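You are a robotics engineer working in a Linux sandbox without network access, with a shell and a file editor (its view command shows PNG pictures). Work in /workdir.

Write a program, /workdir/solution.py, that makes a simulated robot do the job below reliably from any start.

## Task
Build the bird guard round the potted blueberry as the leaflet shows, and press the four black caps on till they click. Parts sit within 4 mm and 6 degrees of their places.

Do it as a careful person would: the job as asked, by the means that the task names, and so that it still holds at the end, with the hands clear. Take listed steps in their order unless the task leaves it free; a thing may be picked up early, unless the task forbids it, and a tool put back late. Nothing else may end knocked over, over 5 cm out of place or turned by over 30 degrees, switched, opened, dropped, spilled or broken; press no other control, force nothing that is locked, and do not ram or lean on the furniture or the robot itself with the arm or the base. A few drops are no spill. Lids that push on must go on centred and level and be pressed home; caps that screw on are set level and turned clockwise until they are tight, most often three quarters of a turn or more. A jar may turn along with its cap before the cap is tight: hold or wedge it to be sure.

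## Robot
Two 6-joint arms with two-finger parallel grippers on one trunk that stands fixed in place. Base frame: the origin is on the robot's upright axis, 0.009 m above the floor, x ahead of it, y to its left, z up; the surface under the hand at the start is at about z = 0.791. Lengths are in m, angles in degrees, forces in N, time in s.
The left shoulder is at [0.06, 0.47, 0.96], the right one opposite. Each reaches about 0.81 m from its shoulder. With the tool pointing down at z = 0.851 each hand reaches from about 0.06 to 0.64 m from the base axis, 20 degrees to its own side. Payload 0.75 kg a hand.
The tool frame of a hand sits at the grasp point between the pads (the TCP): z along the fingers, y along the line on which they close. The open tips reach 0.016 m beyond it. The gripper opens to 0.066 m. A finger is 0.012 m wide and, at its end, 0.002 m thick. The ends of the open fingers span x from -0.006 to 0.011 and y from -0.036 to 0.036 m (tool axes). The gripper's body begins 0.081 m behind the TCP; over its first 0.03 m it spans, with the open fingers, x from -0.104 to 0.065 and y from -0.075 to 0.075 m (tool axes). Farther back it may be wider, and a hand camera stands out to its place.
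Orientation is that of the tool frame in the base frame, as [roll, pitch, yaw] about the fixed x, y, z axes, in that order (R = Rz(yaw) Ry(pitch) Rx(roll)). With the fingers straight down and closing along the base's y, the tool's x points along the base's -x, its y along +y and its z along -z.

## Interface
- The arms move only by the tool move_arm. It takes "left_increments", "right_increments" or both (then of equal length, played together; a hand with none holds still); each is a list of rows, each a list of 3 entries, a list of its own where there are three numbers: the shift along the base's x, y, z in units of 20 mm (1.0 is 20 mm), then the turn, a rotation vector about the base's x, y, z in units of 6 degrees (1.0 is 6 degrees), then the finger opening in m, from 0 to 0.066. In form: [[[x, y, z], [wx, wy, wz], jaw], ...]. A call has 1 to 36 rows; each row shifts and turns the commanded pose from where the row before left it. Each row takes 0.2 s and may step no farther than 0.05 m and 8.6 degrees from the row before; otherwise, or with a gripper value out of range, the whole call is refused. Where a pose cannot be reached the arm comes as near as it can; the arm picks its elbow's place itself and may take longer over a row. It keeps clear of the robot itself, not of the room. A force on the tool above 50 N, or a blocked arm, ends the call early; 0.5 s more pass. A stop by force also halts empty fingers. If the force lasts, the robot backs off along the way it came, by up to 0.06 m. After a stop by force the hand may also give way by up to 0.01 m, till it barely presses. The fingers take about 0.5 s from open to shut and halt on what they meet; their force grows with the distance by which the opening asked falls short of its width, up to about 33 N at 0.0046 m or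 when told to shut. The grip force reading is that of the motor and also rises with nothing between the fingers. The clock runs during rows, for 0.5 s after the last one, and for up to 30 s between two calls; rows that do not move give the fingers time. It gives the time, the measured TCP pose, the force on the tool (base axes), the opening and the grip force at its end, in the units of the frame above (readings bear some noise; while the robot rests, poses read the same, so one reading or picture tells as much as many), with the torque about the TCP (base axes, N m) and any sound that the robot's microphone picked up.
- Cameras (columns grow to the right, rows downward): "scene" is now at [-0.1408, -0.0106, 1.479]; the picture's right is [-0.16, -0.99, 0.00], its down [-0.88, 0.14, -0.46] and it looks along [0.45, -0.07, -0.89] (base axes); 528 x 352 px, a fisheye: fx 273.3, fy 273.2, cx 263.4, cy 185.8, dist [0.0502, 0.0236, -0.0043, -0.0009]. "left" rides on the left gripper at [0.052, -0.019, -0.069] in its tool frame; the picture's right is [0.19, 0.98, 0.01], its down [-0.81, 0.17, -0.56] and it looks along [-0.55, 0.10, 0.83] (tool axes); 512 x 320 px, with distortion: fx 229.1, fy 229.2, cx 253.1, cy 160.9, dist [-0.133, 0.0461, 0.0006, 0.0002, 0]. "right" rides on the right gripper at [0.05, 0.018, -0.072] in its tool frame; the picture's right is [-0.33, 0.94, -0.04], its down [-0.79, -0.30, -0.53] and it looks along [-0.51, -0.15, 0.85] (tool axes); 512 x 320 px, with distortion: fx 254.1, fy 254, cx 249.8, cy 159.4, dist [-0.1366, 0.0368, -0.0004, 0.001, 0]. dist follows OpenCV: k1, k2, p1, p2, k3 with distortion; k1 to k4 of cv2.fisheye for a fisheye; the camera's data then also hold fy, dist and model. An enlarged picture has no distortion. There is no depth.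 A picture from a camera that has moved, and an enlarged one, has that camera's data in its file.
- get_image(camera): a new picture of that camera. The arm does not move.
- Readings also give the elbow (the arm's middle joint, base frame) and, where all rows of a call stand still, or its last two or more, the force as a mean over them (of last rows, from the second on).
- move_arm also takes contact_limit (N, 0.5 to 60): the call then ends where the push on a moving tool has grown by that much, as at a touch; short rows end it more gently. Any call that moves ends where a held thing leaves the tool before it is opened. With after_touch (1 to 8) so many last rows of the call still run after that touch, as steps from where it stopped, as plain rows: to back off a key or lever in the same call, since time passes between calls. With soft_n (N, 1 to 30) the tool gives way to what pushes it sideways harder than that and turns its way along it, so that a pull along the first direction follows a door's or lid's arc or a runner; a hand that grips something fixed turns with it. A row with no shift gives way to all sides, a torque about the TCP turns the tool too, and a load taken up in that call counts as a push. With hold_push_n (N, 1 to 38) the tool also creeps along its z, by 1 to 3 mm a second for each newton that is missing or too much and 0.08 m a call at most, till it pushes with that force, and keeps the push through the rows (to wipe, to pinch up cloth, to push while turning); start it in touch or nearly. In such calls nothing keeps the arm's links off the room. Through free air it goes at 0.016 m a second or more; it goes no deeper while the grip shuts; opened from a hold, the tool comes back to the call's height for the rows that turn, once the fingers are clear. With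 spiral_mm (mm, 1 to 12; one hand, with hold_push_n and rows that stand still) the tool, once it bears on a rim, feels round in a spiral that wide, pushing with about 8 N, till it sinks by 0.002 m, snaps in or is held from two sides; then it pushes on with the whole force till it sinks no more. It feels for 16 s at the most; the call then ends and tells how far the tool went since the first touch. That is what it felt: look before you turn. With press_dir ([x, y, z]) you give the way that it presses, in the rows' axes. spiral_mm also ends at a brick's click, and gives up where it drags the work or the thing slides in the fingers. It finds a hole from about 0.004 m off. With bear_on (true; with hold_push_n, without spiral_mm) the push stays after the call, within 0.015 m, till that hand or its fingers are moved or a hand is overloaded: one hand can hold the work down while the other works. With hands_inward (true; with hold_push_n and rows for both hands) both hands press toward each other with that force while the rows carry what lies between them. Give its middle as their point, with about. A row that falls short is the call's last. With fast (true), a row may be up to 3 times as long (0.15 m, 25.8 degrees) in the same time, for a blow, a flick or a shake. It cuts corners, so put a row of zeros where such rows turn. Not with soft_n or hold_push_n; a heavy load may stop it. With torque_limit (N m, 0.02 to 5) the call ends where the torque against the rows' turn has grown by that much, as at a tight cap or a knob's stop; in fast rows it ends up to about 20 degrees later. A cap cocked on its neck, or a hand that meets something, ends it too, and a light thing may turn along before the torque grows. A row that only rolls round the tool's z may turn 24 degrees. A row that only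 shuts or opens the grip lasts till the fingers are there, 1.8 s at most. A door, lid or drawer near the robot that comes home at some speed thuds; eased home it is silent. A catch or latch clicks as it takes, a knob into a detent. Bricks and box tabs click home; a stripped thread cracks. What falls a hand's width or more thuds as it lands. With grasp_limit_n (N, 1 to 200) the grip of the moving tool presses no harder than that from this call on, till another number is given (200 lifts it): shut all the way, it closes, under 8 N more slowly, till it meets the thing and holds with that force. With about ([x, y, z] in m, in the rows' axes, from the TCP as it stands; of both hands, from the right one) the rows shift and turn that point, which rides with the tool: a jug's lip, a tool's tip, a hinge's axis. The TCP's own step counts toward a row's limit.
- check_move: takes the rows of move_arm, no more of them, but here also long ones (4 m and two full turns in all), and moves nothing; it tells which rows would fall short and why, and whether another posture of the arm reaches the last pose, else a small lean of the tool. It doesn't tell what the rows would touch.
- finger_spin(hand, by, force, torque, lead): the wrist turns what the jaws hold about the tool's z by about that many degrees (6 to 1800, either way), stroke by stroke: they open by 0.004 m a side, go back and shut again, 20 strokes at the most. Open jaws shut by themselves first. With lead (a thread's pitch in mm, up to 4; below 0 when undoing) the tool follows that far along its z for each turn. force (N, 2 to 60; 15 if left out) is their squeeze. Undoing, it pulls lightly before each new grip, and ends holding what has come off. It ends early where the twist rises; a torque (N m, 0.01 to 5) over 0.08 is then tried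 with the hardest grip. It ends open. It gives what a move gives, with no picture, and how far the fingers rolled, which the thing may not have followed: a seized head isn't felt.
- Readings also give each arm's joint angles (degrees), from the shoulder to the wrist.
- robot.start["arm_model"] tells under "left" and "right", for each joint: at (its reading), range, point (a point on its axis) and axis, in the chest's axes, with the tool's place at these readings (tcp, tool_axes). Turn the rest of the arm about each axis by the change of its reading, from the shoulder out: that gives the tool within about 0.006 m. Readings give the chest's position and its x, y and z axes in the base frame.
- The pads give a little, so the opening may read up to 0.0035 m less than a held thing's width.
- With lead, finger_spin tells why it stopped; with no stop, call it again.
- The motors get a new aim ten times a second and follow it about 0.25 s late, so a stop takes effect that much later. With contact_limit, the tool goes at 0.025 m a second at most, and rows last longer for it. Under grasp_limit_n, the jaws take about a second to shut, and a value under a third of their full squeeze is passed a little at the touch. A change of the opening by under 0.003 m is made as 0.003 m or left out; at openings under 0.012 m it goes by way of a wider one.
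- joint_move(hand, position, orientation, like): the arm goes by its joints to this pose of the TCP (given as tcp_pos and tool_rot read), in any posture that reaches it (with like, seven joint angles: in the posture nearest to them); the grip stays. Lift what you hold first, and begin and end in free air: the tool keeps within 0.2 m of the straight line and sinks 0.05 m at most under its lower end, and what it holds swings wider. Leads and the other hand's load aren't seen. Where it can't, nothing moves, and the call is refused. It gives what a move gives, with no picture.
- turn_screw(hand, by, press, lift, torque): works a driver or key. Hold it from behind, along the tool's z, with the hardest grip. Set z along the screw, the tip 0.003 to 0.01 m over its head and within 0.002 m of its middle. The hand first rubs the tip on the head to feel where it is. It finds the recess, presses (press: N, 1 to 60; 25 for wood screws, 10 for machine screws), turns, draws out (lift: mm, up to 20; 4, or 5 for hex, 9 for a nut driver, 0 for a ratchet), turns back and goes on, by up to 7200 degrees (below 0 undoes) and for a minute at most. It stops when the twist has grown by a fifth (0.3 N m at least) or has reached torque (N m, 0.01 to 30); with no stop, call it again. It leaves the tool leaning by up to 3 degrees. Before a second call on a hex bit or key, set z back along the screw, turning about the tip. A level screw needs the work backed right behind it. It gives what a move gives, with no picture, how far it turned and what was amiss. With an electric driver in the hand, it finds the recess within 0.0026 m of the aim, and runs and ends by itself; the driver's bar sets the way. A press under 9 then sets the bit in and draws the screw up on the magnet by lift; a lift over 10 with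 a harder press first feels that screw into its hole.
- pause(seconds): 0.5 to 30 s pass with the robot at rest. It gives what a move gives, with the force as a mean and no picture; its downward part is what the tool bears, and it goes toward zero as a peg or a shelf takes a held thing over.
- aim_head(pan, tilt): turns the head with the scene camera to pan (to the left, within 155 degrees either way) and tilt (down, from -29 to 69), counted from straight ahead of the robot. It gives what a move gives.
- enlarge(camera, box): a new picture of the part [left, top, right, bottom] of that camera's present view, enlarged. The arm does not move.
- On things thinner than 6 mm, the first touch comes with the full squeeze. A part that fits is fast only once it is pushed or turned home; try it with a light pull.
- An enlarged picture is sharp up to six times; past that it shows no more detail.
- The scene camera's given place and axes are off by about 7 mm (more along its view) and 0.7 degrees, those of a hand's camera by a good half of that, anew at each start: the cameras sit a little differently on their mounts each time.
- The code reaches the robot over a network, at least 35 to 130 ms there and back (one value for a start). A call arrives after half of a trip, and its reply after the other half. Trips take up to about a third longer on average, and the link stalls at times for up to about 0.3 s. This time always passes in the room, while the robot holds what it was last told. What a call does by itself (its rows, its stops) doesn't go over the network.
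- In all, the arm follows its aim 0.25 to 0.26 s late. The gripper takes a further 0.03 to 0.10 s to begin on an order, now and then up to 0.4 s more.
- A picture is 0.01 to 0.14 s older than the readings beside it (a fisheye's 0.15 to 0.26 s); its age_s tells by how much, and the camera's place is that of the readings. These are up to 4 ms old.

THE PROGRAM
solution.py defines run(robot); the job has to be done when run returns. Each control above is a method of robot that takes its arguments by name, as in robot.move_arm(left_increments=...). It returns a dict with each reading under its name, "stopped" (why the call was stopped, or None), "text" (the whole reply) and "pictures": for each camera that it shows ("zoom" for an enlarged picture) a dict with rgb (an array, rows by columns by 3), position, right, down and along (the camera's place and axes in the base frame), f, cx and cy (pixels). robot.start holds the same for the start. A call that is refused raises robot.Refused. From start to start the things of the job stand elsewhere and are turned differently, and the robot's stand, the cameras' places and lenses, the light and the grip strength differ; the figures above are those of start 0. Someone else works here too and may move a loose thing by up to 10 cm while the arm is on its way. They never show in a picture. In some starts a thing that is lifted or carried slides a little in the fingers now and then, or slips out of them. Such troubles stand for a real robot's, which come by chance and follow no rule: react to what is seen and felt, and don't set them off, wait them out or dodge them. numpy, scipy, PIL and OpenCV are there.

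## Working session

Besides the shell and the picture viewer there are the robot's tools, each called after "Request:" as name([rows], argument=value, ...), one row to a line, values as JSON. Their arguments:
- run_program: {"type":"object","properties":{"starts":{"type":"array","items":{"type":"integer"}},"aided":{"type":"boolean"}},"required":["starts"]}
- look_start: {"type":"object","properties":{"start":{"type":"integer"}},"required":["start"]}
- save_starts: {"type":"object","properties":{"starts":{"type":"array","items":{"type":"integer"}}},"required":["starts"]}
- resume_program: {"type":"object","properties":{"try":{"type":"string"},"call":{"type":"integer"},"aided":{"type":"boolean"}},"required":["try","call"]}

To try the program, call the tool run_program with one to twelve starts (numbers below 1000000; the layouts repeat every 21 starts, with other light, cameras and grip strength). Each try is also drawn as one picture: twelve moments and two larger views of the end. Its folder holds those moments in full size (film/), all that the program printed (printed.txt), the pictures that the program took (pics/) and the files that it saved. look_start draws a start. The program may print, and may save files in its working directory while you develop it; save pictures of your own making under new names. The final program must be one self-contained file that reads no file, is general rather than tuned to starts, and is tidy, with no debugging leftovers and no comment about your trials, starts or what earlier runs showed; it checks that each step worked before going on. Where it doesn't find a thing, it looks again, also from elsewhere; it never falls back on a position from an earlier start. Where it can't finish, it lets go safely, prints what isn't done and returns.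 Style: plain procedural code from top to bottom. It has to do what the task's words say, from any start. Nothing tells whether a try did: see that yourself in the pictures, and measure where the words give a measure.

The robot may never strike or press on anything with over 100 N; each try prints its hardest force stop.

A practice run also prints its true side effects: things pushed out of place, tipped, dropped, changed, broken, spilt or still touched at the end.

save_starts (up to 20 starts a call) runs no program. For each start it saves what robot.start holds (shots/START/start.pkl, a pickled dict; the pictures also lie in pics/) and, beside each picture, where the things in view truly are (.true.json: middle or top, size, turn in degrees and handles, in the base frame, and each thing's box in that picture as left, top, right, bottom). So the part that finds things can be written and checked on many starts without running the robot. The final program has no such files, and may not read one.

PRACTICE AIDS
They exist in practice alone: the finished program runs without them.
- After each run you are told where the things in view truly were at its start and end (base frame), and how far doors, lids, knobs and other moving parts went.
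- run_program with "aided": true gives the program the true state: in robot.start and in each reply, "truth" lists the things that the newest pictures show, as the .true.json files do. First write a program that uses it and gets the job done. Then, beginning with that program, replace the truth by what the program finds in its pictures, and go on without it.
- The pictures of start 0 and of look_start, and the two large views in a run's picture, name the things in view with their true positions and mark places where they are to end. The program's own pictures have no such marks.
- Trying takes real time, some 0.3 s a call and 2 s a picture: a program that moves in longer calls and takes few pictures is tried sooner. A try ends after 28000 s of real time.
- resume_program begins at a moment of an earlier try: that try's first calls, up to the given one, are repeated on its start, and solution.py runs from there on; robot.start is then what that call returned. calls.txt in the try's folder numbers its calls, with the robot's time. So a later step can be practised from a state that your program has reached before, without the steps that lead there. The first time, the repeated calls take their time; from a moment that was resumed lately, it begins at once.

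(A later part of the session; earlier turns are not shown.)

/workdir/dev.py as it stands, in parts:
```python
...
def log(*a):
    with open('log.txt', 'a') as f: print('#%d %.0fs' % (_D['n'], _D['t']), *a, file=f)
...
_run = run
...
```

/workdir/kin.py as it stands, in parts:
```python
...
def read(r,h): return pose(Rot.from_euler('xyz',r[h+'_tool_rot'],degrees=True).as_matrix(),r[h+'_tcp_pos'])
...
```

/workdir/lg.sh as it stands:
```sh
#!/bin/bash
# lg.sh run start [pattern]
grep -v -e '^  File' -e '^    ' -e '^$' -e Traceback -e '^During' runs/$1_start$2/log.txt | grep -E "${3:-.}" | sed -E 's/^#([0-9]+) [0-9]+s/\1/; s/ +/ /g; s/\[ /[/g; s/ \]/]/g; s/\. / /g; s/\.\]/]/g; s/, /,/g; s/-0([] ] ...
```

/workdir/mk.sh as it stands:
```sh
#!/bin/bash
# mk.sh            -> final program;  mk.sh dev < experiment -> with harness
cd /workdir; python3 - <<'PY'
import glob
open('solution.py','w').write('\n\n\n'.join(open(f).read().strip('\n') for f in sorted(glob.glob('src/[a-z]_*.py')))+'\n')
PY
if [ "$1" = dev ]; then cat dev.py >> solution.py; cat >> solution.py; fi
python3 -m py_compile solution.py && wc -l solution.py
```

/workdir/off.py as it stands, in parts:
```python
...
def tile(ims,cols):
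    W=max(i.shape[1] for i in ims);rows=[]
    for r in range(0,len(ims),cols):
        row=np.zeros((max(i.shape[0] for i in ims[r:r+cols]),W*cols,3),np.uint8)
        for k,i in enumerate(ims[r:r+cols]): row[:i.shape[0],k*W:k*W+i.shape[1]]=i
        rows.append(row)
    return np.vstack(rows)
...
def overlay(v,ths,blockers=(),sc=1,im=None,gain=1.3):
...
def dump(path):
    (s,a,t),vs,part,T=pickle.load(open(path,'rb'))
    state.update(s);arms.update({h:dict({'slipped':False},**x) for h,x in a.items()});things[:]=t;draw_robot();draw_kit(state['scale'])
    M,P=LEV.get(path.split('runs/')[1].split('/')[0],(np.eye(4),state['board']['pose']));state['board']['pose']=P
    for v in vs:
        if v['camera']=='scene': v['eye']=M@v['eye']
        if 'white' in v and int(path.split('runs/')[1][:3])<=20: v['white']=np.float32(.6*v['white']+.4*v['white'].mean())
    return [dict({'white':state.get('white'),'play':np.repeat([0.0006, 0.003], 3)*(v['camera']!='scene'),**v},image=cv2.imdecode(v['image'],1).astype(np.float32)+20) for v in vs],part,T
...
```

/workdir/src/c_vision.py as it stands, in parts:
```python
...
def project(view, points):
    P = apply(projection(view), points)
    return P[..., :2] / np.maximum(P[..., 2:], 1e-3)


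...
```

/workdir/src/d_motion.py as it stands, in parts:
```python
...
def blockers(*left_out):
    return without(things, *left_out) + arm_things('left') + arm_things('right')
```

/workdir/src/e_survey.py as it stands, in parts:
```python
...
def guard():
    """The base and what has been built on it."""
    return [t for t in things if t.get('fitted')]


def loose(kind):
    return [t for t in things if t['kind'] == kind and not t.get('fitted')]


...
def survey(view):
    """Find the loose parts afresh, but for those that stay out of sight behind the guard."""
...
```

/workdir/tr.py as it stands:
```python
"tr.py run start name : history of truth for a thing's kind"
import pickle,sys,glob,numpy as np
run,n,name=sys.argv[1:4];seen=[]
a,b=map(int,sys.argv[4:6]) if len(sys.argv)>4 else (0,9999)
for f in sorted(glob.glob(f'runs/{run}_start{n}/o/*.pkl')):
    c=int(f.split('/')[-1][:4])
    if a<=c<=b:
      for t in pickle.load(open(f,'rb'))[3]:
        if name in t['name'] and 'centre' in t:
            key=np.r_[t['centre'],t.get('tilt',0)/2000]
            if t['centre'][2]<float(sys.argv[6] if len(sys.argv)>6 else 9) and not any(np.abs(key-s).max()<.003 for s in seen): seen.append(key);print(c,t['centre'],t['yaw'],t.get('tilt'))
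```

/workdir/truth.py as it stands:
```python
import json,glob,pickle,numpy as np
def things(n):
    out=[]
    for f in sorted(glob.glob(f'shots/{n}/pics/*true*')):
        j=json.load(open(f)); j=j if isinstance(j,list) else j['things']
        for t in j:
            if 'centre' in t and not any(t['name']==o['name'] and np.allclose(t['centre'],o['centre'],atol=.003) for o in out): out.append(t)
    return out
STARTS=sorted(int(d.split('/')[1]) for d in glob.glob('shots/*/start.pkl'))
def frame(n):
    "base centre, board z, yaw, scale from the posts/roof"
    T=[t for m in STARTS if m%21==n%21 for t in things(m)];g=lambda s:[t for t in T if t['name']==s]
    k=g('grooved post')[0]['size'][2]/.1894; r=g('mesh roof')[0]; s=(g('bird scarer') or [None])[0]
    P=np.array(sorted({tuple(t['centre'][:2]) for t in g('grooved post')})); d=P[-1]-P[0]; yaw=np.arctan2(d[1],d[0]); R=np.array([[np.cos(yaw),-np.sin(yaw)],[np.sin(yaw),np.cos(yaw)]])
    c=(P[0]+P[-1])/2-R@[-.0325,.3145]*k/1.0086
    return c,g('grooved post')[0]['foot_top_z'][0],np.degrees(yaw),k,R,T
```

View /workdir/v/a.jpg

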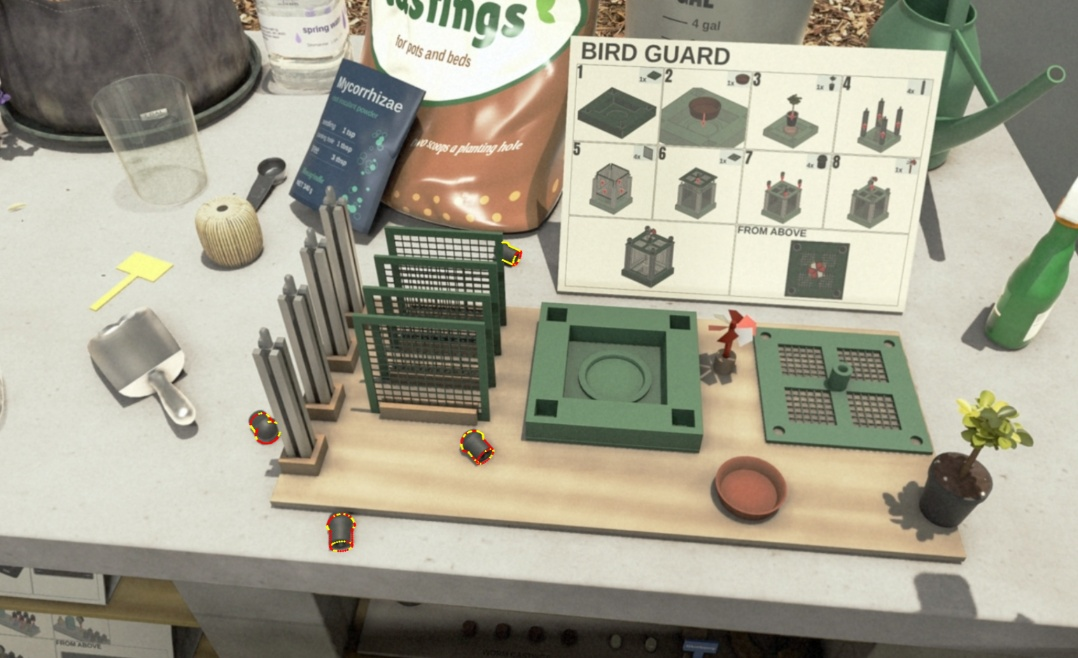

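```bash
cd /workdir; python3 tr.py 027 97 'post cap' 0 700 0.83 | cut -c1-220 | head; python3 tr.py 021 34 'post cap' 0 700 0.83 | head -5;  python3 tr.py 020 13 'post cap' 0 700 0.83 | head -5; ./lg.sh 027 100 . | grep -B3 -A6 SETBACK | cut -c1-200;  ./lg.sh 027 96 . | grep -B5 -A8 SETBACK | cut -c1-200
```

```text
65 [0.408, 0.057, 0.82] 159.0 84
65 [0.439, 0.281, 0.808] 100.0 84
65 [0.322, 0.175, 0.808] -94.0 84
65 [0.67, 0.058, 0.808] -21.0 84
525 [0.362, 0.043, 0.824] -160.0 0
625 [0.397, 0.097, 0.82] -19.0 83
66 [0.408, 0.057, 0.82] 159.0 84
66 [0.44, 0.281, 0.808] 100.0 84
66 [0.321, 0.179, 0.808] -98.0 84
66 [0.672, 0.057, 0.808] -4.0 84
381 [0.433, 0.259, 0.808] -89.0 83
66 [0.408, 0.057, 0.82] 159.0 84
66 [0.44, 0.281, 0.808] 100.0 84
66 [0.321, 0.182, 0.808] -112.0 84
66 [0.674, 0.058, 0.808] -10.0 84
509 [0.366, 0.104, 0.824] -149.0 0
545 press [0.5 -0.3 -1.8 0.2 -0.3 -0.1] [2.3,-7.7,19.1] 3
546 press [0.6 -0.4 -1.3 0.1 -0.4 -0.2] [1.9,-5.4,-0.1] 3
547 CKPT step 14 ('cap',) wall 1170 cpu 109
547 SETBACK no hand can take the cap to its place ['advance','carry_on','plan']
555 survey sc79 ca86
555 plan left seat 2.7 grip [12.4 0 18.1] t84 [[16,42,72,-11,66,-6],[26,29,95,97,70,56]]
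558 match cap sl 0.82 [0.5 -0.1 -0.5 -0.5 -0.2 -2.7] err [-1.5 0.3 -0.6] lean 83.1/84
561 took left cap True width 23.5 20.6 [0.4 0.9 0.6 -0.1 -0.1 -0.1]
562 plan left seat 0.2 grip [12.8 0.9 18.6] t84 [[68,30,92,-94,72,-58]]
562 CKPT seat_part wall 1218 cpu 123
414 CKPT step 9 ('panel',) wall 895 cpu 89
414 plan left hand over 2.0 grip [0 -42.9 145.7] t85 [[13,56,53,88,81,-107],[48,19,100,112,46,-125]]
418 match panel slr 0.83 [0.1 -0.3 -0.1 0 0.3 0.1] err [-1.7 -4.9 0.3] lean 2.3/2
421 took left panel True width 3.0 28.7 [-0.6 0.1 -0.3 0 0 -0.1]
422 !! stopped in row 5 (left hand): the held thing left the tool; the commanded pose is now the measured one []
422 SETBACK the left arm was stopped (stopped in row 5 (left hand): the held thing left the tool; the commanded pose is now the measured one) ['advanc
432 survey ro73 pa93 sc75 ca84 ca84 ca80 ca79
432 plan left seat 2.0 grip [0 -41.8 147.2] t65 [[15,48,54,67,75,-99],[42,31,71,68,58,-89]]
435 match panel sl 0.86 [0.4 0.2 -0.1 0 0 0] err [-1.7 -4.4 0.5] lean 1.4/1
441 took left panel True width 2.7 28.7 [0.6 0.1 1.4 -0.1 0 -0.1]
444 match panel sl 0.86 [0.5 -0.1 -1.3 0.1 -0.4 0.4] err [-0.4 -4.9 -1.3] lean 1.9/2
444 plan left seat 1.9 grip [-0.3 -42 149.8] t65 [[42,32,70,67,59,-88]]
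444 CKPT seat_part wall 968 cpu 103
450 match panel slr 0.79 [0.6 0.3 -1 0 -0.1 0.3] 
```

```bash
cd /workdir; ./mk.sh dev <<'EOF'
def experiment(robot): _run(robot); log('END', len(guard()))
EOF
python3 -c "import solution"; cp -r src old/src_028
```

```text
2320 solution.py
```

Request:
run_program(starts=[113,105,106,108,109,111,112,114,115,116,117,134], aided=true)

```text
start 113: the program ran to its end; ended at 971 s after 682 calls; force stops 0; side effects: none; picture: runs/028_start113/film.png
truly, at the start (base frame, m): grooved post middle [0.614, 0.284, 0.915], turned 91.0 degrees; mesh panel middle [0.618, 0.165, 0.89], turned -91.0 degrees; grooved post middle [0.542, 0.286, 0.915], turned 89.0 degrees; mesh panel middle [0.566, 0.167, 0.89], turned -91.0 degrees; grooved post middle [0.47, 0.288, 0.915], turned 89.0 degrees; mesh panel middle [0.5, 0.184, 0.89], turned -84.0 degrees; grooved post middle [0.398, 0.29, 0.915], turned 89.0 degrees; mesh panel middle [0.468, 0.169, 0.89], turned -91.0 degrees; little saucer middle [0.386, -0.168, 0.827], turned -91.0 degrees; potted blueberry middle [0.382, -0.277, 0.895], turned -91.0 degrees; mesh roof middle [0.537, -0.282, 0.834], turned -91.0 degrees; bird scarer middle [0.559, -0.158, 0.855], turned -91.0 degrees; post cap middle [0.302, 0.232, 0.817], turned 60.0 degrees; post cap middle [0.313, 0.168, 0.818], turned -117.0 degrees; post cap middle [0.312, 0.128, 0.818], turned 148.0 degrees; guard board middle [0.491, -0.031, 0.822], turned -91.0 degrees
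truly, at the end (base frame, m): grooved post middle [0.452, 0.041, 0.921], turned 170.0 degrees; mesh panel middle [0.439, -0.031, 0.923], turned -100.0 degrees; grooved post middle [0.426, -0.101, 0.921], turned 80.0 degrees; mesh panel middle [0.497, -0.114, 0.923], turned 170.0 degrees; grooved post middle [0.568, -0.126, 0.921], turned -11.0 degrees; mesh panel middle [0.58, -0.055, 0.923], turned -100.0 degrees; grooved post middle [0.594, 0.015, 0.921], turned 80.0 degrees; mesh panel middle [0.524, 0.027, 0.923], turned -10.0 degrees; little saucer middle [0.51, -0.043, 0.833], turned -41.0 degrees; potted blueberry middle [0.507, -0.042, 0.904], turned -61.0 degrees; mesh roof middle [0.509, -0.043, 1.013], turned -10.0 degrees; bird scarer middle [0.509, -0.043, 1.04], turned -101.0 degrees; post cap middle [0.452, 0.041, 1.019], turned 120.0 degrees; post cap middle [0.594, 0.015, 1.019], turned -60.0 degrees; post cap middle [0.426, -0.101, 1.019], turned 66.0 degrees; post cap middle [0.568, -0.126, 1.019], turned -40.0 degrees
The bird guard is built, and all four caps have clicked.

start 105: the program ran to its end; ended at 1068 s after 672 calls; force stops 0; side effects: none; picture: runs/028_start105/film.png
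truly, at the start (base frame, m): grooved post middle [0.589, 0.303, 0.899], turned 94.0 degrees; mesh panel middle [0.604, 0.187, 0.874], turned -86.0 degrees; grooved post middle [0.519, 0.298, 0.899], turned 94.0 degrees; mesh panel middle [0.555, 0.183, 0.874], turned -86.0 degrees; grooved post middle [0.448, 0.293, 0.899], turned 94.0 degrees; mesh panel middle [0.506, 0.18, 0.874], turned -86.0 degrees; grooved post middle [0.377, 0.288, 0.899], turned 94.0 degrees; mesh panel middle [0.439, 0.162, 0.874], turned -73.0 degrees; little saucer middle [0.41, -0.162, 0.812], turned -86.0 degrees; potted blueberry middle [0.416, -0.27, 0.879], turned -86.0 degrees; mesh roof middle [0.568, -0.259, 0.82], turned -86.0 degrees; bird scarer middle [0.578, -0.135, 0.84], turned -86.0 degrees; post cap middle [0.392, 0.055, 0.815], turned -99.0 degrees; post cap middle [0.33, 0.321, 0.803], turned -54.0 degrees; post cap middle [0.401, 0.377, 0.803], turned -105.0 degrees; post cap middle [0.316, 0.161, 0.803], turned -123.0 degrees
truly, at the end (base frame, m): grooved post middle [0.551, 0.062, 0.905], turned 110.0 degrees; mesh panel middle [0.575, -0.005, 0.906], turned -70.0 degrees; grooved post middle [0.418, 0.013, 0.905], turned -160.0 degrees; mesh panel middle [0.534, -0.096, 0.906], turned -160.0 degrees; grooved post middle [0.467, -0.12, 0.905], turned 20.0 degrees; mesh panel middle [0.484, 0.038, 0.906], turned -160.0 degrees; grooved post middle [0.6, -0.071, 0.905], turned -70.0 degrees; mesh panel middle [0.442, -0.054, 0.906], turned -70.0 degrees; little saucer middle [0.509, -0.029, 0.818], turned 8.0 degrees; potted blueberry middle [0.509, -0.03, 0.888], turned -36.0 degrees; mesh roof middle [0.508, -0.028, 0.995], turned -70.0 degrees; bird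 scarer middle [0.508, -0.028, 1.022], turned -132.0 degrees; post cap middle [0.551, 0.062, 1.001], turned 88.0 degrees; post cap middle [0.418, 0.013, 1.001], turned 80.0 degrees; post cap middle [0.467, -0.12, 1.001], turned 159.0 degrees; post cap middle [0.6, -0.071, 1.001], turned -134.0 degrees
The bird guard is built, and all four caps have clicked.

start 106: the program ran to its end; ended at 967 s after 608 calls; force stops 0; side effects: none; picture: runs/028_start106/film.png
truly, at the start (base frame, m): grooved post middle [0.557, 0.333, 0.908], turned -179.0 degrees; mesh panel middle [0.574, 0.213, 0.883], turned -85.0 degrees; grooved post middle [0.484, 0.327, 0.908], turned 95.0 degrees; mesh panel middle [0.523, 0.209, 0.883], turned -85.0 degrees; grooved post middle [0.411, 0.321, 0.908], turned 95.0 degrees; mesh panel middle [0.469, 0.205, 0.883], turned -85.0 degrees; grooved post middle [0.338, 0.316, 0.908], turned 95.0 degrees; mesh panel middle [0.422, 0.201, 0.883], turned -85.0 degrees; little saucer middle [0.376, -0.149, 0.819], turned -85.0 degrees; potted blueberry middle [0.383, -0.26, 0.887], turned -85.0 degrees; mesh roof middle [0.54, -0.248, 0.826], turned -85.0 degrees; bird scarer middle [0.55, -0.12, 0.848], turned -85.0 degrees; post cap middle [0.287, 0.021, 0.809], turned -157.0 degrees; post cap middle [0.339, 0.129, 0.822], turned 147.0 degrees; post cap middle [0.297, 0.286, 0.822], turned -160.0 degrees; post cap middle [0.671, 0.157, 0.809], turned -156.0 degrees
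truly, at the end (base frame, m): grooved post middle [0.535, 0.105, 0.914], turned -168.0 degrees; mesh panel middle [0.549, 0.034, 0.916], turned -78.0 degrees; grooved post middle [0.422, -0.069, 0.914], turned 103.0 degrees; mesh panel middle [0.495, -0.052, 0.916], turned -168.0 degrees; grooved post middle [0.565, -0.038, 0.914], turned 12.0 degrees; mesh panel middle [0.462, 0.089, 0.916], turned 12.0 degrees; grooved post middle [0.391, 0.074, 0.914], turned -167.0 degrees; mesh panel middle [0.408, 0.002, 0.916], turned -78.0 degrees; little saucer middle [0.478, 0.018, 0.824], turned 146.0 degrees; potted blueberry middle [0.477, 0.016, 0.897], turned -33.0 degrees; mesh roof middle [0.48, 0.018, 1.008], turned 12.0 degrees; bird scarer middle [0.48, 0.018, 1.035], turned -79.0 degrees; post cap middle [0.565, -0.038, 1.014], turned -124.0 degrees; post cap middle [0.535, 0.105, 1.014], turned 83.0 degrees; post cap middle [0.422, -0.069, 1.014], turned 165.0 degrees; post cap middle [0.391, 0.074, 1.014], turned 161.0 degrees
The bird guard is built, and all four caps have clicked.

start 108: the simulator could not run this start; take another

start 109: the program ran to its end; ended at 632 s after 381 calls; force stops 2, the hardest at 50 N; side effects: guard board is still touched; guard post is still touched; guard panel is still touched; guard board was pushed out of place; picture: runs/028_start109/film.png
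truly, at the start (base frame, m): grooved post middle [0.601, 0.34, 0.91], turned 90.0 degrees; mesh panel middle [0.604, 0.223, 0.886], turned -90.0 degrees; grooved post middle [0.53, 0.34, 0.91], turned 90.0 degrees; mesh panel middle [0.555, 0.223, 0.886], turned -90.0 degrees; grooved post middle [0.459, 0.34, 0.91], turned -86.0 degrees; mesh panel middle [0.506, 0.222, 0.886], turned -90.0 degrees; grooved post middle [0.388, 0.339, 0.91], turned 90.0 degrees; mesh panel middle [0.457, 0.222, 0.886], turned -90.0 degrees; little saucer middle [0.39, -0.113, 0.824], turned -90.0 degrees; potted blueberry middle [0.389, -0.221, 0.89], turned -90.0 degrees; mesh roof middle [0.542, -0.221, 0.831], turned -90.0 degrees; bird scarer middle [0.56, -0.097, 0.852], turned -90.0 degrees; post cap middle [0.456, 0.406, 0.814], turned -62.0 degrees; post cap middle [0.395, 0.38, 0.815], turned 6.0 degrees; guard board middle [0.489, 0.025, 0.819], turned -90.0 degrees; guard base middle [0.527, 0.025, 0.831], turned -90.0 degrees
truly, at the end (base frame, m): grooved post middle [0.372, -0.046, 0.916], turned 23.0 degrees; mesh panel middle [0.464, 0.252, 0.886], turned -75.0 degrees; grooved post middle [0.356, 0.147, 0.973], turned -24.0 degrees; mesh panel middle [0.42, 0.232, 0.886], turned -75.0 degrees; grooved post middle [0.448, 0.142, 0.916], turned -67.0 degrees; mesh panel middle [0.372, 0.221, 0.886], turned -75.0 degrees; grooved post middle [0.502, 0.01, 0.916], turned -67.0 degrees; mesh panel middle [0.311, 0.224, 0.896], turned -77.0 degrees; little saucer middle [0.409, 0.048, 0.829], turned -48.0 degrees; potted blueberry middle [0.408, 0.047, 0.9], turned -51.0 degrees; mesh roof middle [0.517, -0.201, 0.831], turned -76.0 degrees; bird scarer middle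 [0.503, -0.076, 0.852], turned -76.0 degrees; post cap middle [0.456, 0.406, 0.814], turned -62.0 degrees; post cap middle [0.661, 0.319, 0.814], turned 4.0 degrees; post cap middle [0.321, 0.37, 0.815], turned 40.0 degrees; guard base middle [0.409, 0.047, 0.831], turned -67.0 degrees
Setback: the right arm was stopped (stopped in row 8 (right hand): the held thing left the tool; the commanded pose is now the measured one).
Setback: the left arm was stopped (stopped in row 1 (left hand): the held thing left the tool; the commanded pose is now the measured one).
Setback: no hand can take the post to its place.
Setback: no hand can take the post to its place.
Setback: the post has turned in the fingers.
Setback: the left arm was stopped (stopped in row 9 (left hand): the force on the tool passed its limit at 50 N (the readings are from after the stop); the commanded pose is now the measured one).
Setback: the post has turned in the fingers.
Setback: the post has turned in the fingers.
FAILED RuntimeError('too many')

start 111: the program ran to its end; ended at 1064 s after 650 calls; force stops 0; side effects: none; picture: runs/028_start111/film.png
truly, at the start (base frame, m): grooved post middle [0.578, 0.269, 0.91], turned 88.0 degrees; mesh panel middle [0.577, 0.152, 0.886], turned -92.0 degrees; grooved post middle [0.507, 0.272, 0.91], turned 88.0 degrees; mesh panel middle [0.532, 0.154, 0.886], turned -92.0 degrees; grooved post middle [0.436, 0.274, 0.91], turned 88.0 degrees; mesh panel middle [0.479, 0.155, 0.886], turned -92.0 degrees; grooved post middle [0.365, 0.276, 0.91], turned -2.0 degrees; mesh panel middle [0.434, 0.157, 0.886], turned -92.0 degrees; little saucer middle [0.351, -0.174, 0.824], turned -92.0 degrees; potted blueberry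 middle [0.346, -0.282, 0.89], turned -92.0 degrees; mesh roof middle [0.498, -0.288, 0.831], turned -92.0 degrees; bird scarer middle [0.521, -0.166, 0.852], turned -92.0 degrees; post cap middle [0.416, 0.333, 0.815], turned -168.0 degrees; post cap middle [0.468, 0.351, 0.815], turned 119.0 degrees; post cap middle [0.63, 0.215, 0.815], turned -163.0 degrees; guard base middle [0.492, -0.042, 0.831], turned -92.0 degrees
truly, at the end (base frame, m): grooved post middle [0.402, 0.041, 0.916], turned 171.0 degrees; mesh panel middle [0.451, -0.111, 0.918], turned 171.0 degrees; grooved post middle [0.38, -0.1, 0.916], turned 81.0 degrees; mesh panel middle [0.531, -0.052, 0.918], turned -99.0 degrees; grooved post middle [0.52, -0.121, 0.916], turned -9.0 degrees; mesh panel middle [0.471, 0.03, 0.918], turned -9.0 degrees; grooved post middle [0.542, 0.019, 0.916], turned -9.0 degrees; mesh panel middle [0.39, -0.03, 0.918], turned -99.0 degrees; little saucer middle [0.462, -0.041, 0.829], turned -40.0 degrees; potted blueberry middle [0.46, -0.041, 0.9], turned -57.0 degrees; mesh roof middle [0.461, -0.039, 1.007], turned -99.0 degrees; bird scarer middle [0.461, -0.039, 1.033], turned -100.0 degrees; post cap middle [0.38, -0.1, 1.013], turned 151.0 degrees; post cap middle [0.542, 0.019, 1.013], turned 79.0 degrees; post cap middle [0.52, -0.121, 1.013], turned -156.0 degrees; post cap middle [0.402, 0.041, 1.013], turned -159.0 degrees
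The bird guard is built, and all four caps have clicked.

start 112: the program ran to its end; ended at 955 s after 637 calls; force stops 0; side effects: none; picture: runs/028_start112/film.png
truly, at the start (base frame, m): grooved post middle [0.569, 0.324, 0.907], turned 88.0 degrees; mesh panel middle [0.571, 0.204, 0.882], turned -92.0 degrees; grooved post middle [0.496, 0.327, 0.907], turned -92.0 degrees; mesh panel middle [0.52, 0.206, 0.882], turned -92.0 degrees; grooved post middle [0.423, 0.33, 0.907], turned 91.0 degrees; mesh panel middle [0.47, 0.208, 0.882], turned -92.0 degrees; grooved post middle [0.351, 0.333, 0.907], turned 88.0 degrees; mesh panel middle [0.42, 0.21, 0.882], turned -92.0 degrees; little saucer middle [0.332, -0.128, 0.818], turned -92.0 degrees; potted blueberry middle [0.288, -0.318, 0.886], turned 113.0 degrees; mesh roof middle [0.482, -0.246, 0.825], turned -92.0 degrees; bird scarer middle [0.506, -0.121, 0.847], turned -92.0 degrees; post cap middle [0.631, 0.269, 0.809], turned -71.0 degrees; post cap middle [0.269, 0.323, 0.809], turned 107.0 degrees; post cap middle [0.258, 0.155, 0.809], turned -136.0 degrees; post cap middle [0.693, 0.195, 0.809], turned 167.0 degrees
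truly, at the end (base frame, m): grooved post middle [0.519, 0.096, 0.913], turned 95.0 degrees; mesh panel middle [0.524, 0.025, 0.914], turned -85.0 degrees; grooved post middle [0.53, -0.048, 0.913], turned -85.0 degrees; mesh panel middle [0.459, -0.055, 0.914], turned -175.0 degrees; grooved post middle [0.385, -0.06, 0.913], turned 95.0 degrees; mesh panel middle [0.445, 0.09, 0.914], turned 5.0 degrees; grooved post middle [0.374, 0.085, 0.913], turned -175.0 degrees; mesh panel middle [0.38, 0.011, 0.914], turned -85.0 degrees; little saucer middle [0.453, 0.018, 0.824], turned -166.0 degrees; potted blueberry middle [0.453, 0.019, 0.896], turned -173.0 degrees; mesh roof middle [0.452, 0.019, 1.005], turned 5.0 degrees; bird scarer middle [0.452, 0.019, 1.033], turned -86.0 degrees; post cap middle [0.385, -0.06, 1.012], turned 74.0 degrees; post cap middle [0.519, 0.096, 1.012], turned 96.0 degrees; post cap middle [0.53, -0.048, 1.012], turned 174.0 degrees; post cap middle [0.374, 0.085, 1.012], turned 178.0 degrees
The bird guard is built, and all four caps have clicked.

start 114: the program ran to its end; ended at 971 s after 635 calls; force stops 0; side effects: none; picture: runs/028_start114/film.png
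truly, at the start (base frame, m): grooved post middle [0.567, 0.342, 0.914], turned 97.0 degrees; mesh panel middle [0.583, 0.222, 0.889], turned -86.0 degrees; grooved post middle [0.494, 0.336, 0.914], turned 94.0 degrees; mesh panel middle [0.532, 0.218, 0.889], turned -86.0 degrees; grooved post middle [0.422, 0.331, 0.914], turned 94.0 degrees; mesh panel middle [0.482, 0.215, 0.889], turned -86.0 degrees; grooved post middle [0.349, 0.325, 0.914], turned 94.0 degrees; mesh panel middle [0.432, 0.211, 0.889], turned -86.0 degrees; little saucer middle [0.383, -0.137, 0.825], turned -86.0 degrees; potted blueberry middle [0.39, -0.247, 0.893], turned -86.0 degrees; mesh roof middle [0.547, -0.236, 0.833], turned -86.0 degrees; bird scarer middle [0.557, -0.109, 0.854], turned -86.0 degrees; post cap middle [0.349, 0.035, 0.828], turned 84.0 degrees; post cap middle [0.288, 0.127, 0.816], turned 141.0 degrees; post cap middle [0.303, -0.129, 0.816], turned 58.0 degrees; post cap middle [0.272, 0.282, 0.816], turned 163.0 degrees
truly, at the end (base frame, m): grooved post middle [0.538, 0.118, 0.92], turned 102.0 degrees; mesh panel middle [0.553, 0.047, 0.922], turned -78.0 degrees; grooved post middle [0.427, -0.056, 0.92], turned 103.0 degrees; mesh panel middle [0.498, -0.04, 0.922], turned -168.0 degrees; grooved post middle [0.396, 0.086, 0.92], turned -168.0 degrees; mesh panel middle [0.468, 0.103, 0.922], turned 13.0 degrees; grooved post middle [0.57, -0.025, 0.92], turned -77.0 degrees; mesh panel middle [0.412, 0.015, 0.922], turned -77.0 degrees; little saucer middle [0.483, 0.03, 0.831], turned 142.0 degrees; potted blueberry middle [0.481, 0.03, 0.903], turned -33.0 degrees; mesh roof middle [0.484, 0.03, 1.013], turned 12.0 degrees; bird scarer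 middle [0.484, 0.03, 1.04], turned -79.0 degrees; post cap middle [0.538, 0.118, 1.019], turned 104.0 degrees; post cap middle [0.427, -0.056, 1.019], turned 144.0 degrees; post cap middle [0.57, -0.025, 1.019], turned -112.0 degrees; post cap middle [0.396, 0.086, 1.019], turned 178.0 degrees
Setback: the roof is not seen where it should be.
The bird guard is built, and all four caps have clicked.

start 115: the simulator could not run this start; take another

start 116: the program ran to its end; ended at 1084 s after 640 calls; force stops 0; side effects: none; picture: runs/028_start116/film.png
truly, at the start (base frame, m): grooved post middle [0.611, 0.157, 0.918], turned 88.0 degrees; mesh panel middle [0.613, 0.036, 0.893], turned -92.0 degrees; grooved post middle [0.538, 0.16, 0.918], turned 88.0 degrees; mesh panel middle [0.56, 0.038, 0.893], turned -92.0 degrees; grooved post middle [0.465, 0.163, 0.918], turned 88.0 degrees; mesh panel middle [0.512, 0.04, 0.893], turned -92.0 degrees; grooved post middle [0.392, 0.166, 0.918], turned 88.0 degrees; mesh panel middle [0.461, 0.043, 0.893], turned -92.0 degrees; little saucer middle [0.372, -0.297, 0.829], turned -92.0 degrees; potted blueberry middle [0.366, -0.408, 0.898], turned -92.0 degrees; mesh roof middle [0.523, -0.415, 0.837], turned -92.0 degrees; bird scarer middle [0.315, -0.056, 0.846], turned 178.0 degrees; post cap middle [0.427, 0.047, 0.833], turned 142.0 degrees; post cap middle [0.287, -0.223, 0.82], turned 173.0 degrees; post cap middle [0.378, -0.063, 0.833], turned 150.0 degrees; post cap middle [0.303, 0.074, 0.824], turned 135.0 degrees
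truly, at the end (base frame, m): grooved post middle [0.427, -0.091, 0.924], turned 82.0 degrees; mesh panel middle [0.417, -0.164, 0.926], turned -99.0 degrees; grooved post middle [0.405, -0.235, 0.924], turned -9.0 degrees; mesh panel middle [0.5, -0.103, 0.926], turned 171.0 degrees; grooved post middle [0.549, -0.257, 0.924], turned -9.0 degrees; mesh panel middle [0.56, -0.184, 0.926], turned -98.0 degrees; grooved post middle [0.571, -0.113, 0.924], turned 81.0 degrees; mesh panel middle [0.477, -0.246, 0.926], turned 172.0 degrees; little saucer middle [0.488, -0.174, 0.835], turned 30.0 degrees; potted blueberry middle [0.487, -0.174, 0.907], turned -41.0 degrees; mesh roof middle [0.488, -0.174, 1.018], turned -99.0 degrees; bird scarer middle [0.488, -0.174, 1.045], turned 140.0 degrees; post cap middle [0.405, -0.235, 1.024], turned 109.0 degrees; post cap middle [0.549, -0.257, 1.024], turned -67.0 degrees; post cap middle [0.427, -0.091, 1.024], turned 150.0 degrees; post cap middle [0.571, -0.113, 1.024], turned 157.0 degrees
Setback: the right arm was stopped (stopped in row 5 (right hand): the held thing left the tool; the commanded pose is now the measured one).
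The bird guard is built, and all four caps have clicked.

start 117: the program ran to its end; ended at 958 s after 642 calls; force stops 0; side effects: none; picture: runs/028_start117/film.png
truly, at the start (base frame, m): grooved post middle [0.59, 0.227, 0.918], turned 85.0 degrees; mesh panel middle [0.587, 0.104, 0.892], turned -95.0 degrees; grooved post middle [0.516, 0.233, 0.918], turned 85.0 degrees; mesh panel middle [0.536, 0.108, 0.892], turned -95.0 degrees; grooved post middle [0.442, 0.24, 0.918], turned 85.0 degrees; mesh panel middle [0.484, 0.112, 0.892], turned -95.0 degrees; grooved post middle [0.368, 0.246, 0.918], turned 82.0 degrees; mesh panel middle [0.43, 0.117, 0.892], turned -95.0 degrees; little saucer middle [0.328, -0.226, 0.827], turned -95.0 degrees; potted blueberry middle [0.317, -0.339, 0.897], turned -95.0 degrees; mesh roof middle [0.476, -0.354, 0.835], turned -95.0 degrees; bird scarer middle [0.507, -0.227, 0.856], turned -95.0 degrees; post cap middle [0.329, 0.227, 0.83], turned 101.0 degrees; post cap middle [0.348, 0.034, 0.83], turned 158.0 degrees; post cap middle [0.275, 0.022, 0.822], turned -140.0 degrees; post cap middle [0.319, 0.154, 0.83], turned 29.0 degrees
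truly, at the end (base frame, m): grooved post middle [0.398, -0.006, 0.924], turned 168.0 degrees; mesh panel middle [0.382, -0.078, 0.926], turned -102.0 degrees; grooved post middle [0.512, -0.184, 0.924], turned 78.0 degrees; mesh panel middle [0.439, -0.168, 0.926], turned 168.0 degrees; grooved post middle [0.366, -0.152, 0.924], turned -12.0 degrees; mesh panel middle [0.471, -0.023, 0.926], turned -13.0 degrees; grooved post middle [0.544, -0.039, 0.924], turned 78.0 degrees; mesh panel middle [0.528, -0.111, 0.926], turned -102.0 degrees; little saucer middle [0.456, -0.094, 0.833], turned 113.0 degrees; potted blueberry middle [0.454, -0.096, 0.907], turned -48.0 degrees; mesh roof middle [0.454, -0.095, 1.019], turned -102.0 degrees; bird scarer middle [0.454, -0.095, 1.047], turned -104.0 degrees; post cap middle [0.398, -0.006, 1.026], turned 156.0 degrees; post cap middle [0.366, -0.152, 1.026], turned 154.0 degrees; post cap middle [0.512, -0.184, 1.026], turned -162.0 degrees; post cap middle [0.544, -0.039, 1.026], turned 98.0 degrees
The bird guard is built, and all four caps have clicked.

start 134: the simulator could not run this start; take another
```

```bash
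cd /workdir; ./lg.sh 028 109 'match post|survey|SETBACK|plan |took|to seat' | awk '$1>250' | cut -c1-170 | head -70; ./lg.sh 028 116 . | grep -B3 -A3 SETBACK | cut -c1-120
```

```text
253 took right post True width 22.0 33.3 [0.2 -0.1 -0.3 -0.2 0.1 0.1]
255 plan right seat 0.6 grip [0.2 -0.1 156.5] t55 [[50,48,46,-46,49,61]]
262 match post slr 0.73 [0 -0.1 -0.2 -0.1 -0.1 -0.1] 
262 to seat [0.6 0.8 -39.6 -4 3 -0.1] base [0.1 0.2 0 0] err [3.9 5.6 0.5] lean 5.0/5
271 match post slr 0.75 [0 0.2 -0.9 0.2 0.3 0.3] 
271 to seat [-0.5 -0.1 -11.1 -0.1 0.1 -0.5] base [-0.1 -0.1 0 0] err [3.7 4.9 -0.6] lean 0.2/0
278 match post slr 0.69 [0.1 -0.1 0.6 -0.1 0 0.1] 
278 to seat [-0.2 0 -0.3 0.2 0.1 -0.2] base [0 0 0 0] err [3.5 5.2 -0.4] lean 0.2/0
278 plan left seat 0.5 grip [0 0 156.7] t45 [[18,17,96,-29,27,39],[45,34,67,35,46,-53]]
281 match post sl 0.78 [0.7 0.1 -0.1 -0.1 0 0.1] err [1 4 0.2] lean 0.0/0
285 took left post True width 22.0 32.8 [0.5 -0.1 0.8 0 -0.1 0]
288 match post sl 0.88 [-0.3 -0.4 0.2 0.1 0.7 0] err [2.3 4.3 0.2] lean 1.1/0
288 plan left seat 0.2 grip [-1.2 0.6 157.3] t46 [[45,33,68,37,45,-55]]
295 match post slr 0.74 [1 -0.9 0 -0.8 -0.3 0.1] 
295 to seat [-4 2 -40.1 4.1 4.8 -0.7] base [0.1 0.1 0 0] err [4.7 3.8 -0.2] lean 6.3/6
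303 match post slr 0.72 [1 -2.3 -0.2 -1 -0.4 0.1] 
303 to seat [0.4 -0.1 -11.2 0.6 0.4 -0.3] base [0 0 0 0] err [4.7 4.2 -0.6] lean 0.7/1
310 match post slr 0.73 [0.1 0.3 0.7 0 0 0.2] 
310 to seat [0 -0.1 -0.5 0 0 -0.2] base [0.1 0 0 0] err [4.8 4.3 -0.2] lean 0.0/0
318 survey ro71 po62 pa83 pa83 pa78 pa83 sc80 ca87 ca83
318 plan left seat 1.6 grip [-8.7 0 78.2] t75 [[8,39,77,-17,63,-90],[68,35,102,-89,70,135]]
321 match post sl 0.46 [-0.4 -0.9 0 0 0 -0.1] err [11.8 11.9 -12.8] lean 90.0/103
327 took left post True width 22.0 32.8 [0 -0.2 0.4 -0.2 -0.1 0]
330 match post sl 0.47 [-2.6 -0.3 -13 -12.1 4.2 1.6] err [4.2 16.9 -4.7] lean 77.6/104
330 plan left seat 0.4 grip [-3.9 -0.2 80.5] t62 [[65,31,99,-76,62,121]]
336 match post lr 0.51 [-26.1 -0.9 10.1 -0.9 22.7 0.8] 
336 to seat [18.8 6.2 -77 2.1 -16.3 2.2] base [-0.2 0.1 0 0.2] err [1.6 3.6 -5.6] lean 16.4/163
336 SETBACK the post has turned in the fingers ['advance','carry_on','seat_part','line_up']
344 plan left seat 0.1 grip [-6.8 0.2 69] t85 [[68,41,102,-98,78,143]]
345 SETBACK the left arm was stopped (stopped in row 9 (left hand): the force on the tool passed its limit at 50 N (the readings are from after the st
352 plan left seat 0.1 grip [-6.8 0.2 69] t85 [[68,41,102,-98,78,143]]
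358 match post slr 0.44 [34.6 8.1 36.3 5 -30.6 5.2] 
358 to seat [-43.7 -0.5 -125.5 -5.3 39.3 -3.5] base [-0.1 -0.1 0 0] err [-6.7 1.3 9.8] lean 39.7/171
358 SETBACK the post has turned in the fingers ['advance','carry_on','seat_part','line_up']
366 plan left seat 0.1 grip [-20.9 1.8 57.1] t54 [[64,27,105,-73,51,123]]
372 match post slr 0.58 [-38.5 -2.7 10.7 -4.1 30.7 -7.6] 
372 to seat [20.9 12.5 -99.3 8.8 -22 9.1] base [0 0.2 0 0] err [12.3 5.9 17.5] lean 23.7/157
372 SETBACK the post has turned in the fingers ['advance','carry_on','seat_part','line_up']
380 plan left hand over 2.3 grip [-7.8 0.7 42.9] t85 [[51,27,96,119,46,-133]]
381 SETBACK the left arm was stopped (stopped in row 15 (left hand): the force on the tool passed its limit at 50 N (the readings are from after the s
433 plan right seat 0.2 grip [0.4 0.5 27.3] t20 [[34,19,73,1,68,-2]]
433 CKPT seat_part wall 860 cpu 75
434 !! stopped in row 5 (right hand): the held thing left the tool; the commanded pose is now the measured one []
434 SETBACK the right arm was stopped (stopped in row 5 (right hand): the held thing left the tool; the commanded pose i
444 survey ro72 sc80 ca95 ca94 ca91 ca67
444 plan right seat 0.1 grip [0.8 0.8 27.6] t20 [[1,22,104,21,40,-58],[34,19,72,1,68,-2]]
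447 match roof sr 0.67 [-0.1 0 0 0 0.1 0] err [1.9 -0.6 -0.3] lean 0.1/0
```

```bash
cd /workdir; ./lg.sh 028 109 'match post|survey|SETBACK|plan |took|to seat' | awk '$1>140 && $1<250' | cut -c1-150; python3 tr.py 028 109 'grooved post' 140 330 0.9;  python3 - <<'EOF'
exec(open('/workdir/off.py').read())
ims=[]
fs=sorted(glob.glob('runs/028_start109/o/*survey.pkl'))
for f in (fs[1],fs[2],fs[-1]):
    (v,),_,T=dump(f);p=project(v,np.array([.44,.1,.85])).astype(int)
    ims.append(overlay(v,loose('post'),things)[p[1]-200:p[1]+230,p[0]-260:p[0]+240])
cv2.imwrite('v/a.jpg',tile(ims,3))
EOF
```

```text
145 took right plant True width 53.4 8.0 [0.3 -0.2 -1 -0.3 0 0.2]
147 plan right seat 0.2 grip [0.3 -0.1 52.8] t56 [[58,50,63,-64,36,83]]
153 to seat [4.1 2 -23.9 0.2 0.1 0] base [-0.1 -0.2 0 0] err [5.4 4.2 0.4] lean 0.2/0
160 to seat [-1.6 0.5 -2.8 -0.1 0.5 0] base [-0.1 0 0 0] err [5.6 4.4 0.3] lean 0.5/0
167 to seat [0 -0.3 -0.5 0 -0.1 0] base [0.1 0 0 0] err [5.7 4.3 -0.1] lean 0.1/0
167 plan left seat 0.4 grip [0 0 156.7] t45 [[-2,25,82,46,78,-103],[23,36,64,43,61,-73]]
170 match post sl 0.75 [0.3 0.1 -0.3 0 0 -0.7] err [1.2 3.2 0] lean 0.0/0
173 took left post True width 21.9 33.0 [-0.6 -0.3 -2.1 -0.3 -0.5 0.3]
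176 match post sl 0.70 [0.4 -0.7 -3.8 -0.4 -0.3 0.3] err [2.5 -10.5 14.1] lean 0.9/11
176 plan left seat 0.1 grip [-0.4 0.1 158.5] t45 [[23,36,63,44,62,-73]]
177 SETBACK the left arm was stopped (stopped in row 1 (left hand): the held thing left the tool; the commanded pose is now the measured one) ['advanc
187 survey ro71 po82 po80 po76 po58 pa83 pa83 pa79 pa84 sc80 ca68 ca66
187 SETBACK no hand can take the post to its place ['advance','carry_on','plan']
193 survey ro71 po82 po80 po76 po51 pa83 pa83 pa79 pa84 sc80 ca68 ca60
193 SETBACK no hand can take the post to its place ['advance','carry_on','plan']
199 survey ro71 po82 po80 po77 pa83 pa83 pa79 pa84 sc80 ca69 ca65
199 plan left seat 0.4 grip [0 0 156.7] t45 [[-2,12,103,48,71,-107],[23,36,64,43,61,-74]]
202 match post sl 0.76 [0.1 0 -0.3 0 0 -0.2] err [1.5 2.2 0.1] lean 0.0/0
205 took left post True width 21.9 33.0 [-0.4 0.4 0.9 0.2 0 0]
208 match post sl 0.81 [1.4 0.8 -1.1 0.3 -0.4 0] err [2.2 3.5 -1.8] lean 0.1/0
208 plan left seat 0.1 grip [-0.3 0.1 158.7] t45 [[23,36,64,44,61,-73]]
214 match post slr 0.72 [-1 0.1 0.8 -0.3 0.3 0] 
214 to seat [-0.5 1.3 -39.7 3.6 4.3 -0.1] base [-0.3 -0.2 0 0] err [2.9 4.5 -0.4] lean 5.5/6
222 match post slr 0.79 [0.8 -0.6 -0.2 -0.3 -0.3 -0.1] 
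222 to seat [-0.1 -0.2 -11.7 0.2 0.3 0.2] base [-0.1 0 0 0] err [3 4.5 -1] lean 0.4/1
229 match post slr 0.75 [0.1 0 0.2 0 0 -0.2] 
229 to seat [-0.3 -0.1 -0.1 0 0 0.2] base [0 -0.1 0 0] err [2.8 3.9 -0.6] lean 0.0/0
229 plan left hand over 3.1 grip [0 0 75.8] t55 [[38,-1,150,-115,35,144],[48,12,92,54,43,-72]]
233 match post slr 0.74 [0.3 0.1 -0.3 0 0 -0.3] err [1.8 2.4 0.1] lean 0.0/0
238 took left post True width 22.0 33.0 [0.4 0.4 0.3 0 0 0.4]
242 match post slr 0.74 [0.4 0.7 1.4 0.4 0.6 0.3] err [4.2 3.7 -0.1] lean 1.0/1
242 plan left hand over 2.7 grip [-0.8 0.2 74.7] t56 [[60,18,84,46,35,-58]]
247 match post slr 0.73 [0.2 0.8 -0.7 -1 -0.1 0] err [5.1 3.6 -0.3] lean 0.9/1
187 [0.557, 0.42, 0.832] -90.0 103
330 [0.566, 0.417, 0.867] -103.0 104
```

View /workdir/v/a.jpg

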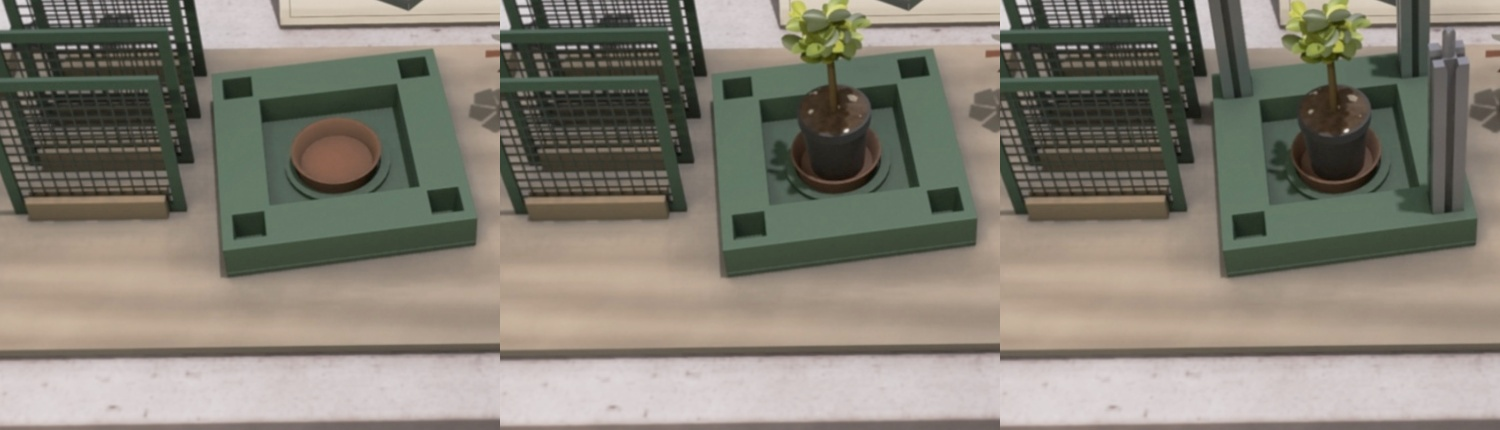

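```bash
cd /workdir; python3 - <<'EOF'
exec(open('/workdir/off.py').read())
ims=[]
(v,),_,T=dump('runs/028_start109/o/0318_survey.pkl');p=project(v,np.array([.557,.42,.83])).astype(int)
ims.append(overlay(v,loose('post'),things,2)[2*p[1]-170:2*p[1]+170,2*p[0]-220:2*p[0]+220])
for n in('0321','0330','0336'):
    vs,part,T=dump('runs/028_start109/o/%s_post.pkl'%n)
    ims+=[overlay(v,[part],blockers(),440/max(v['image'].shape)) for v in vs if n!='0321' or v['camera']!='scene']
cv2.imwrite('v/a.jpg',tile(ims,3))
EOF
```

```text
(no output)
```

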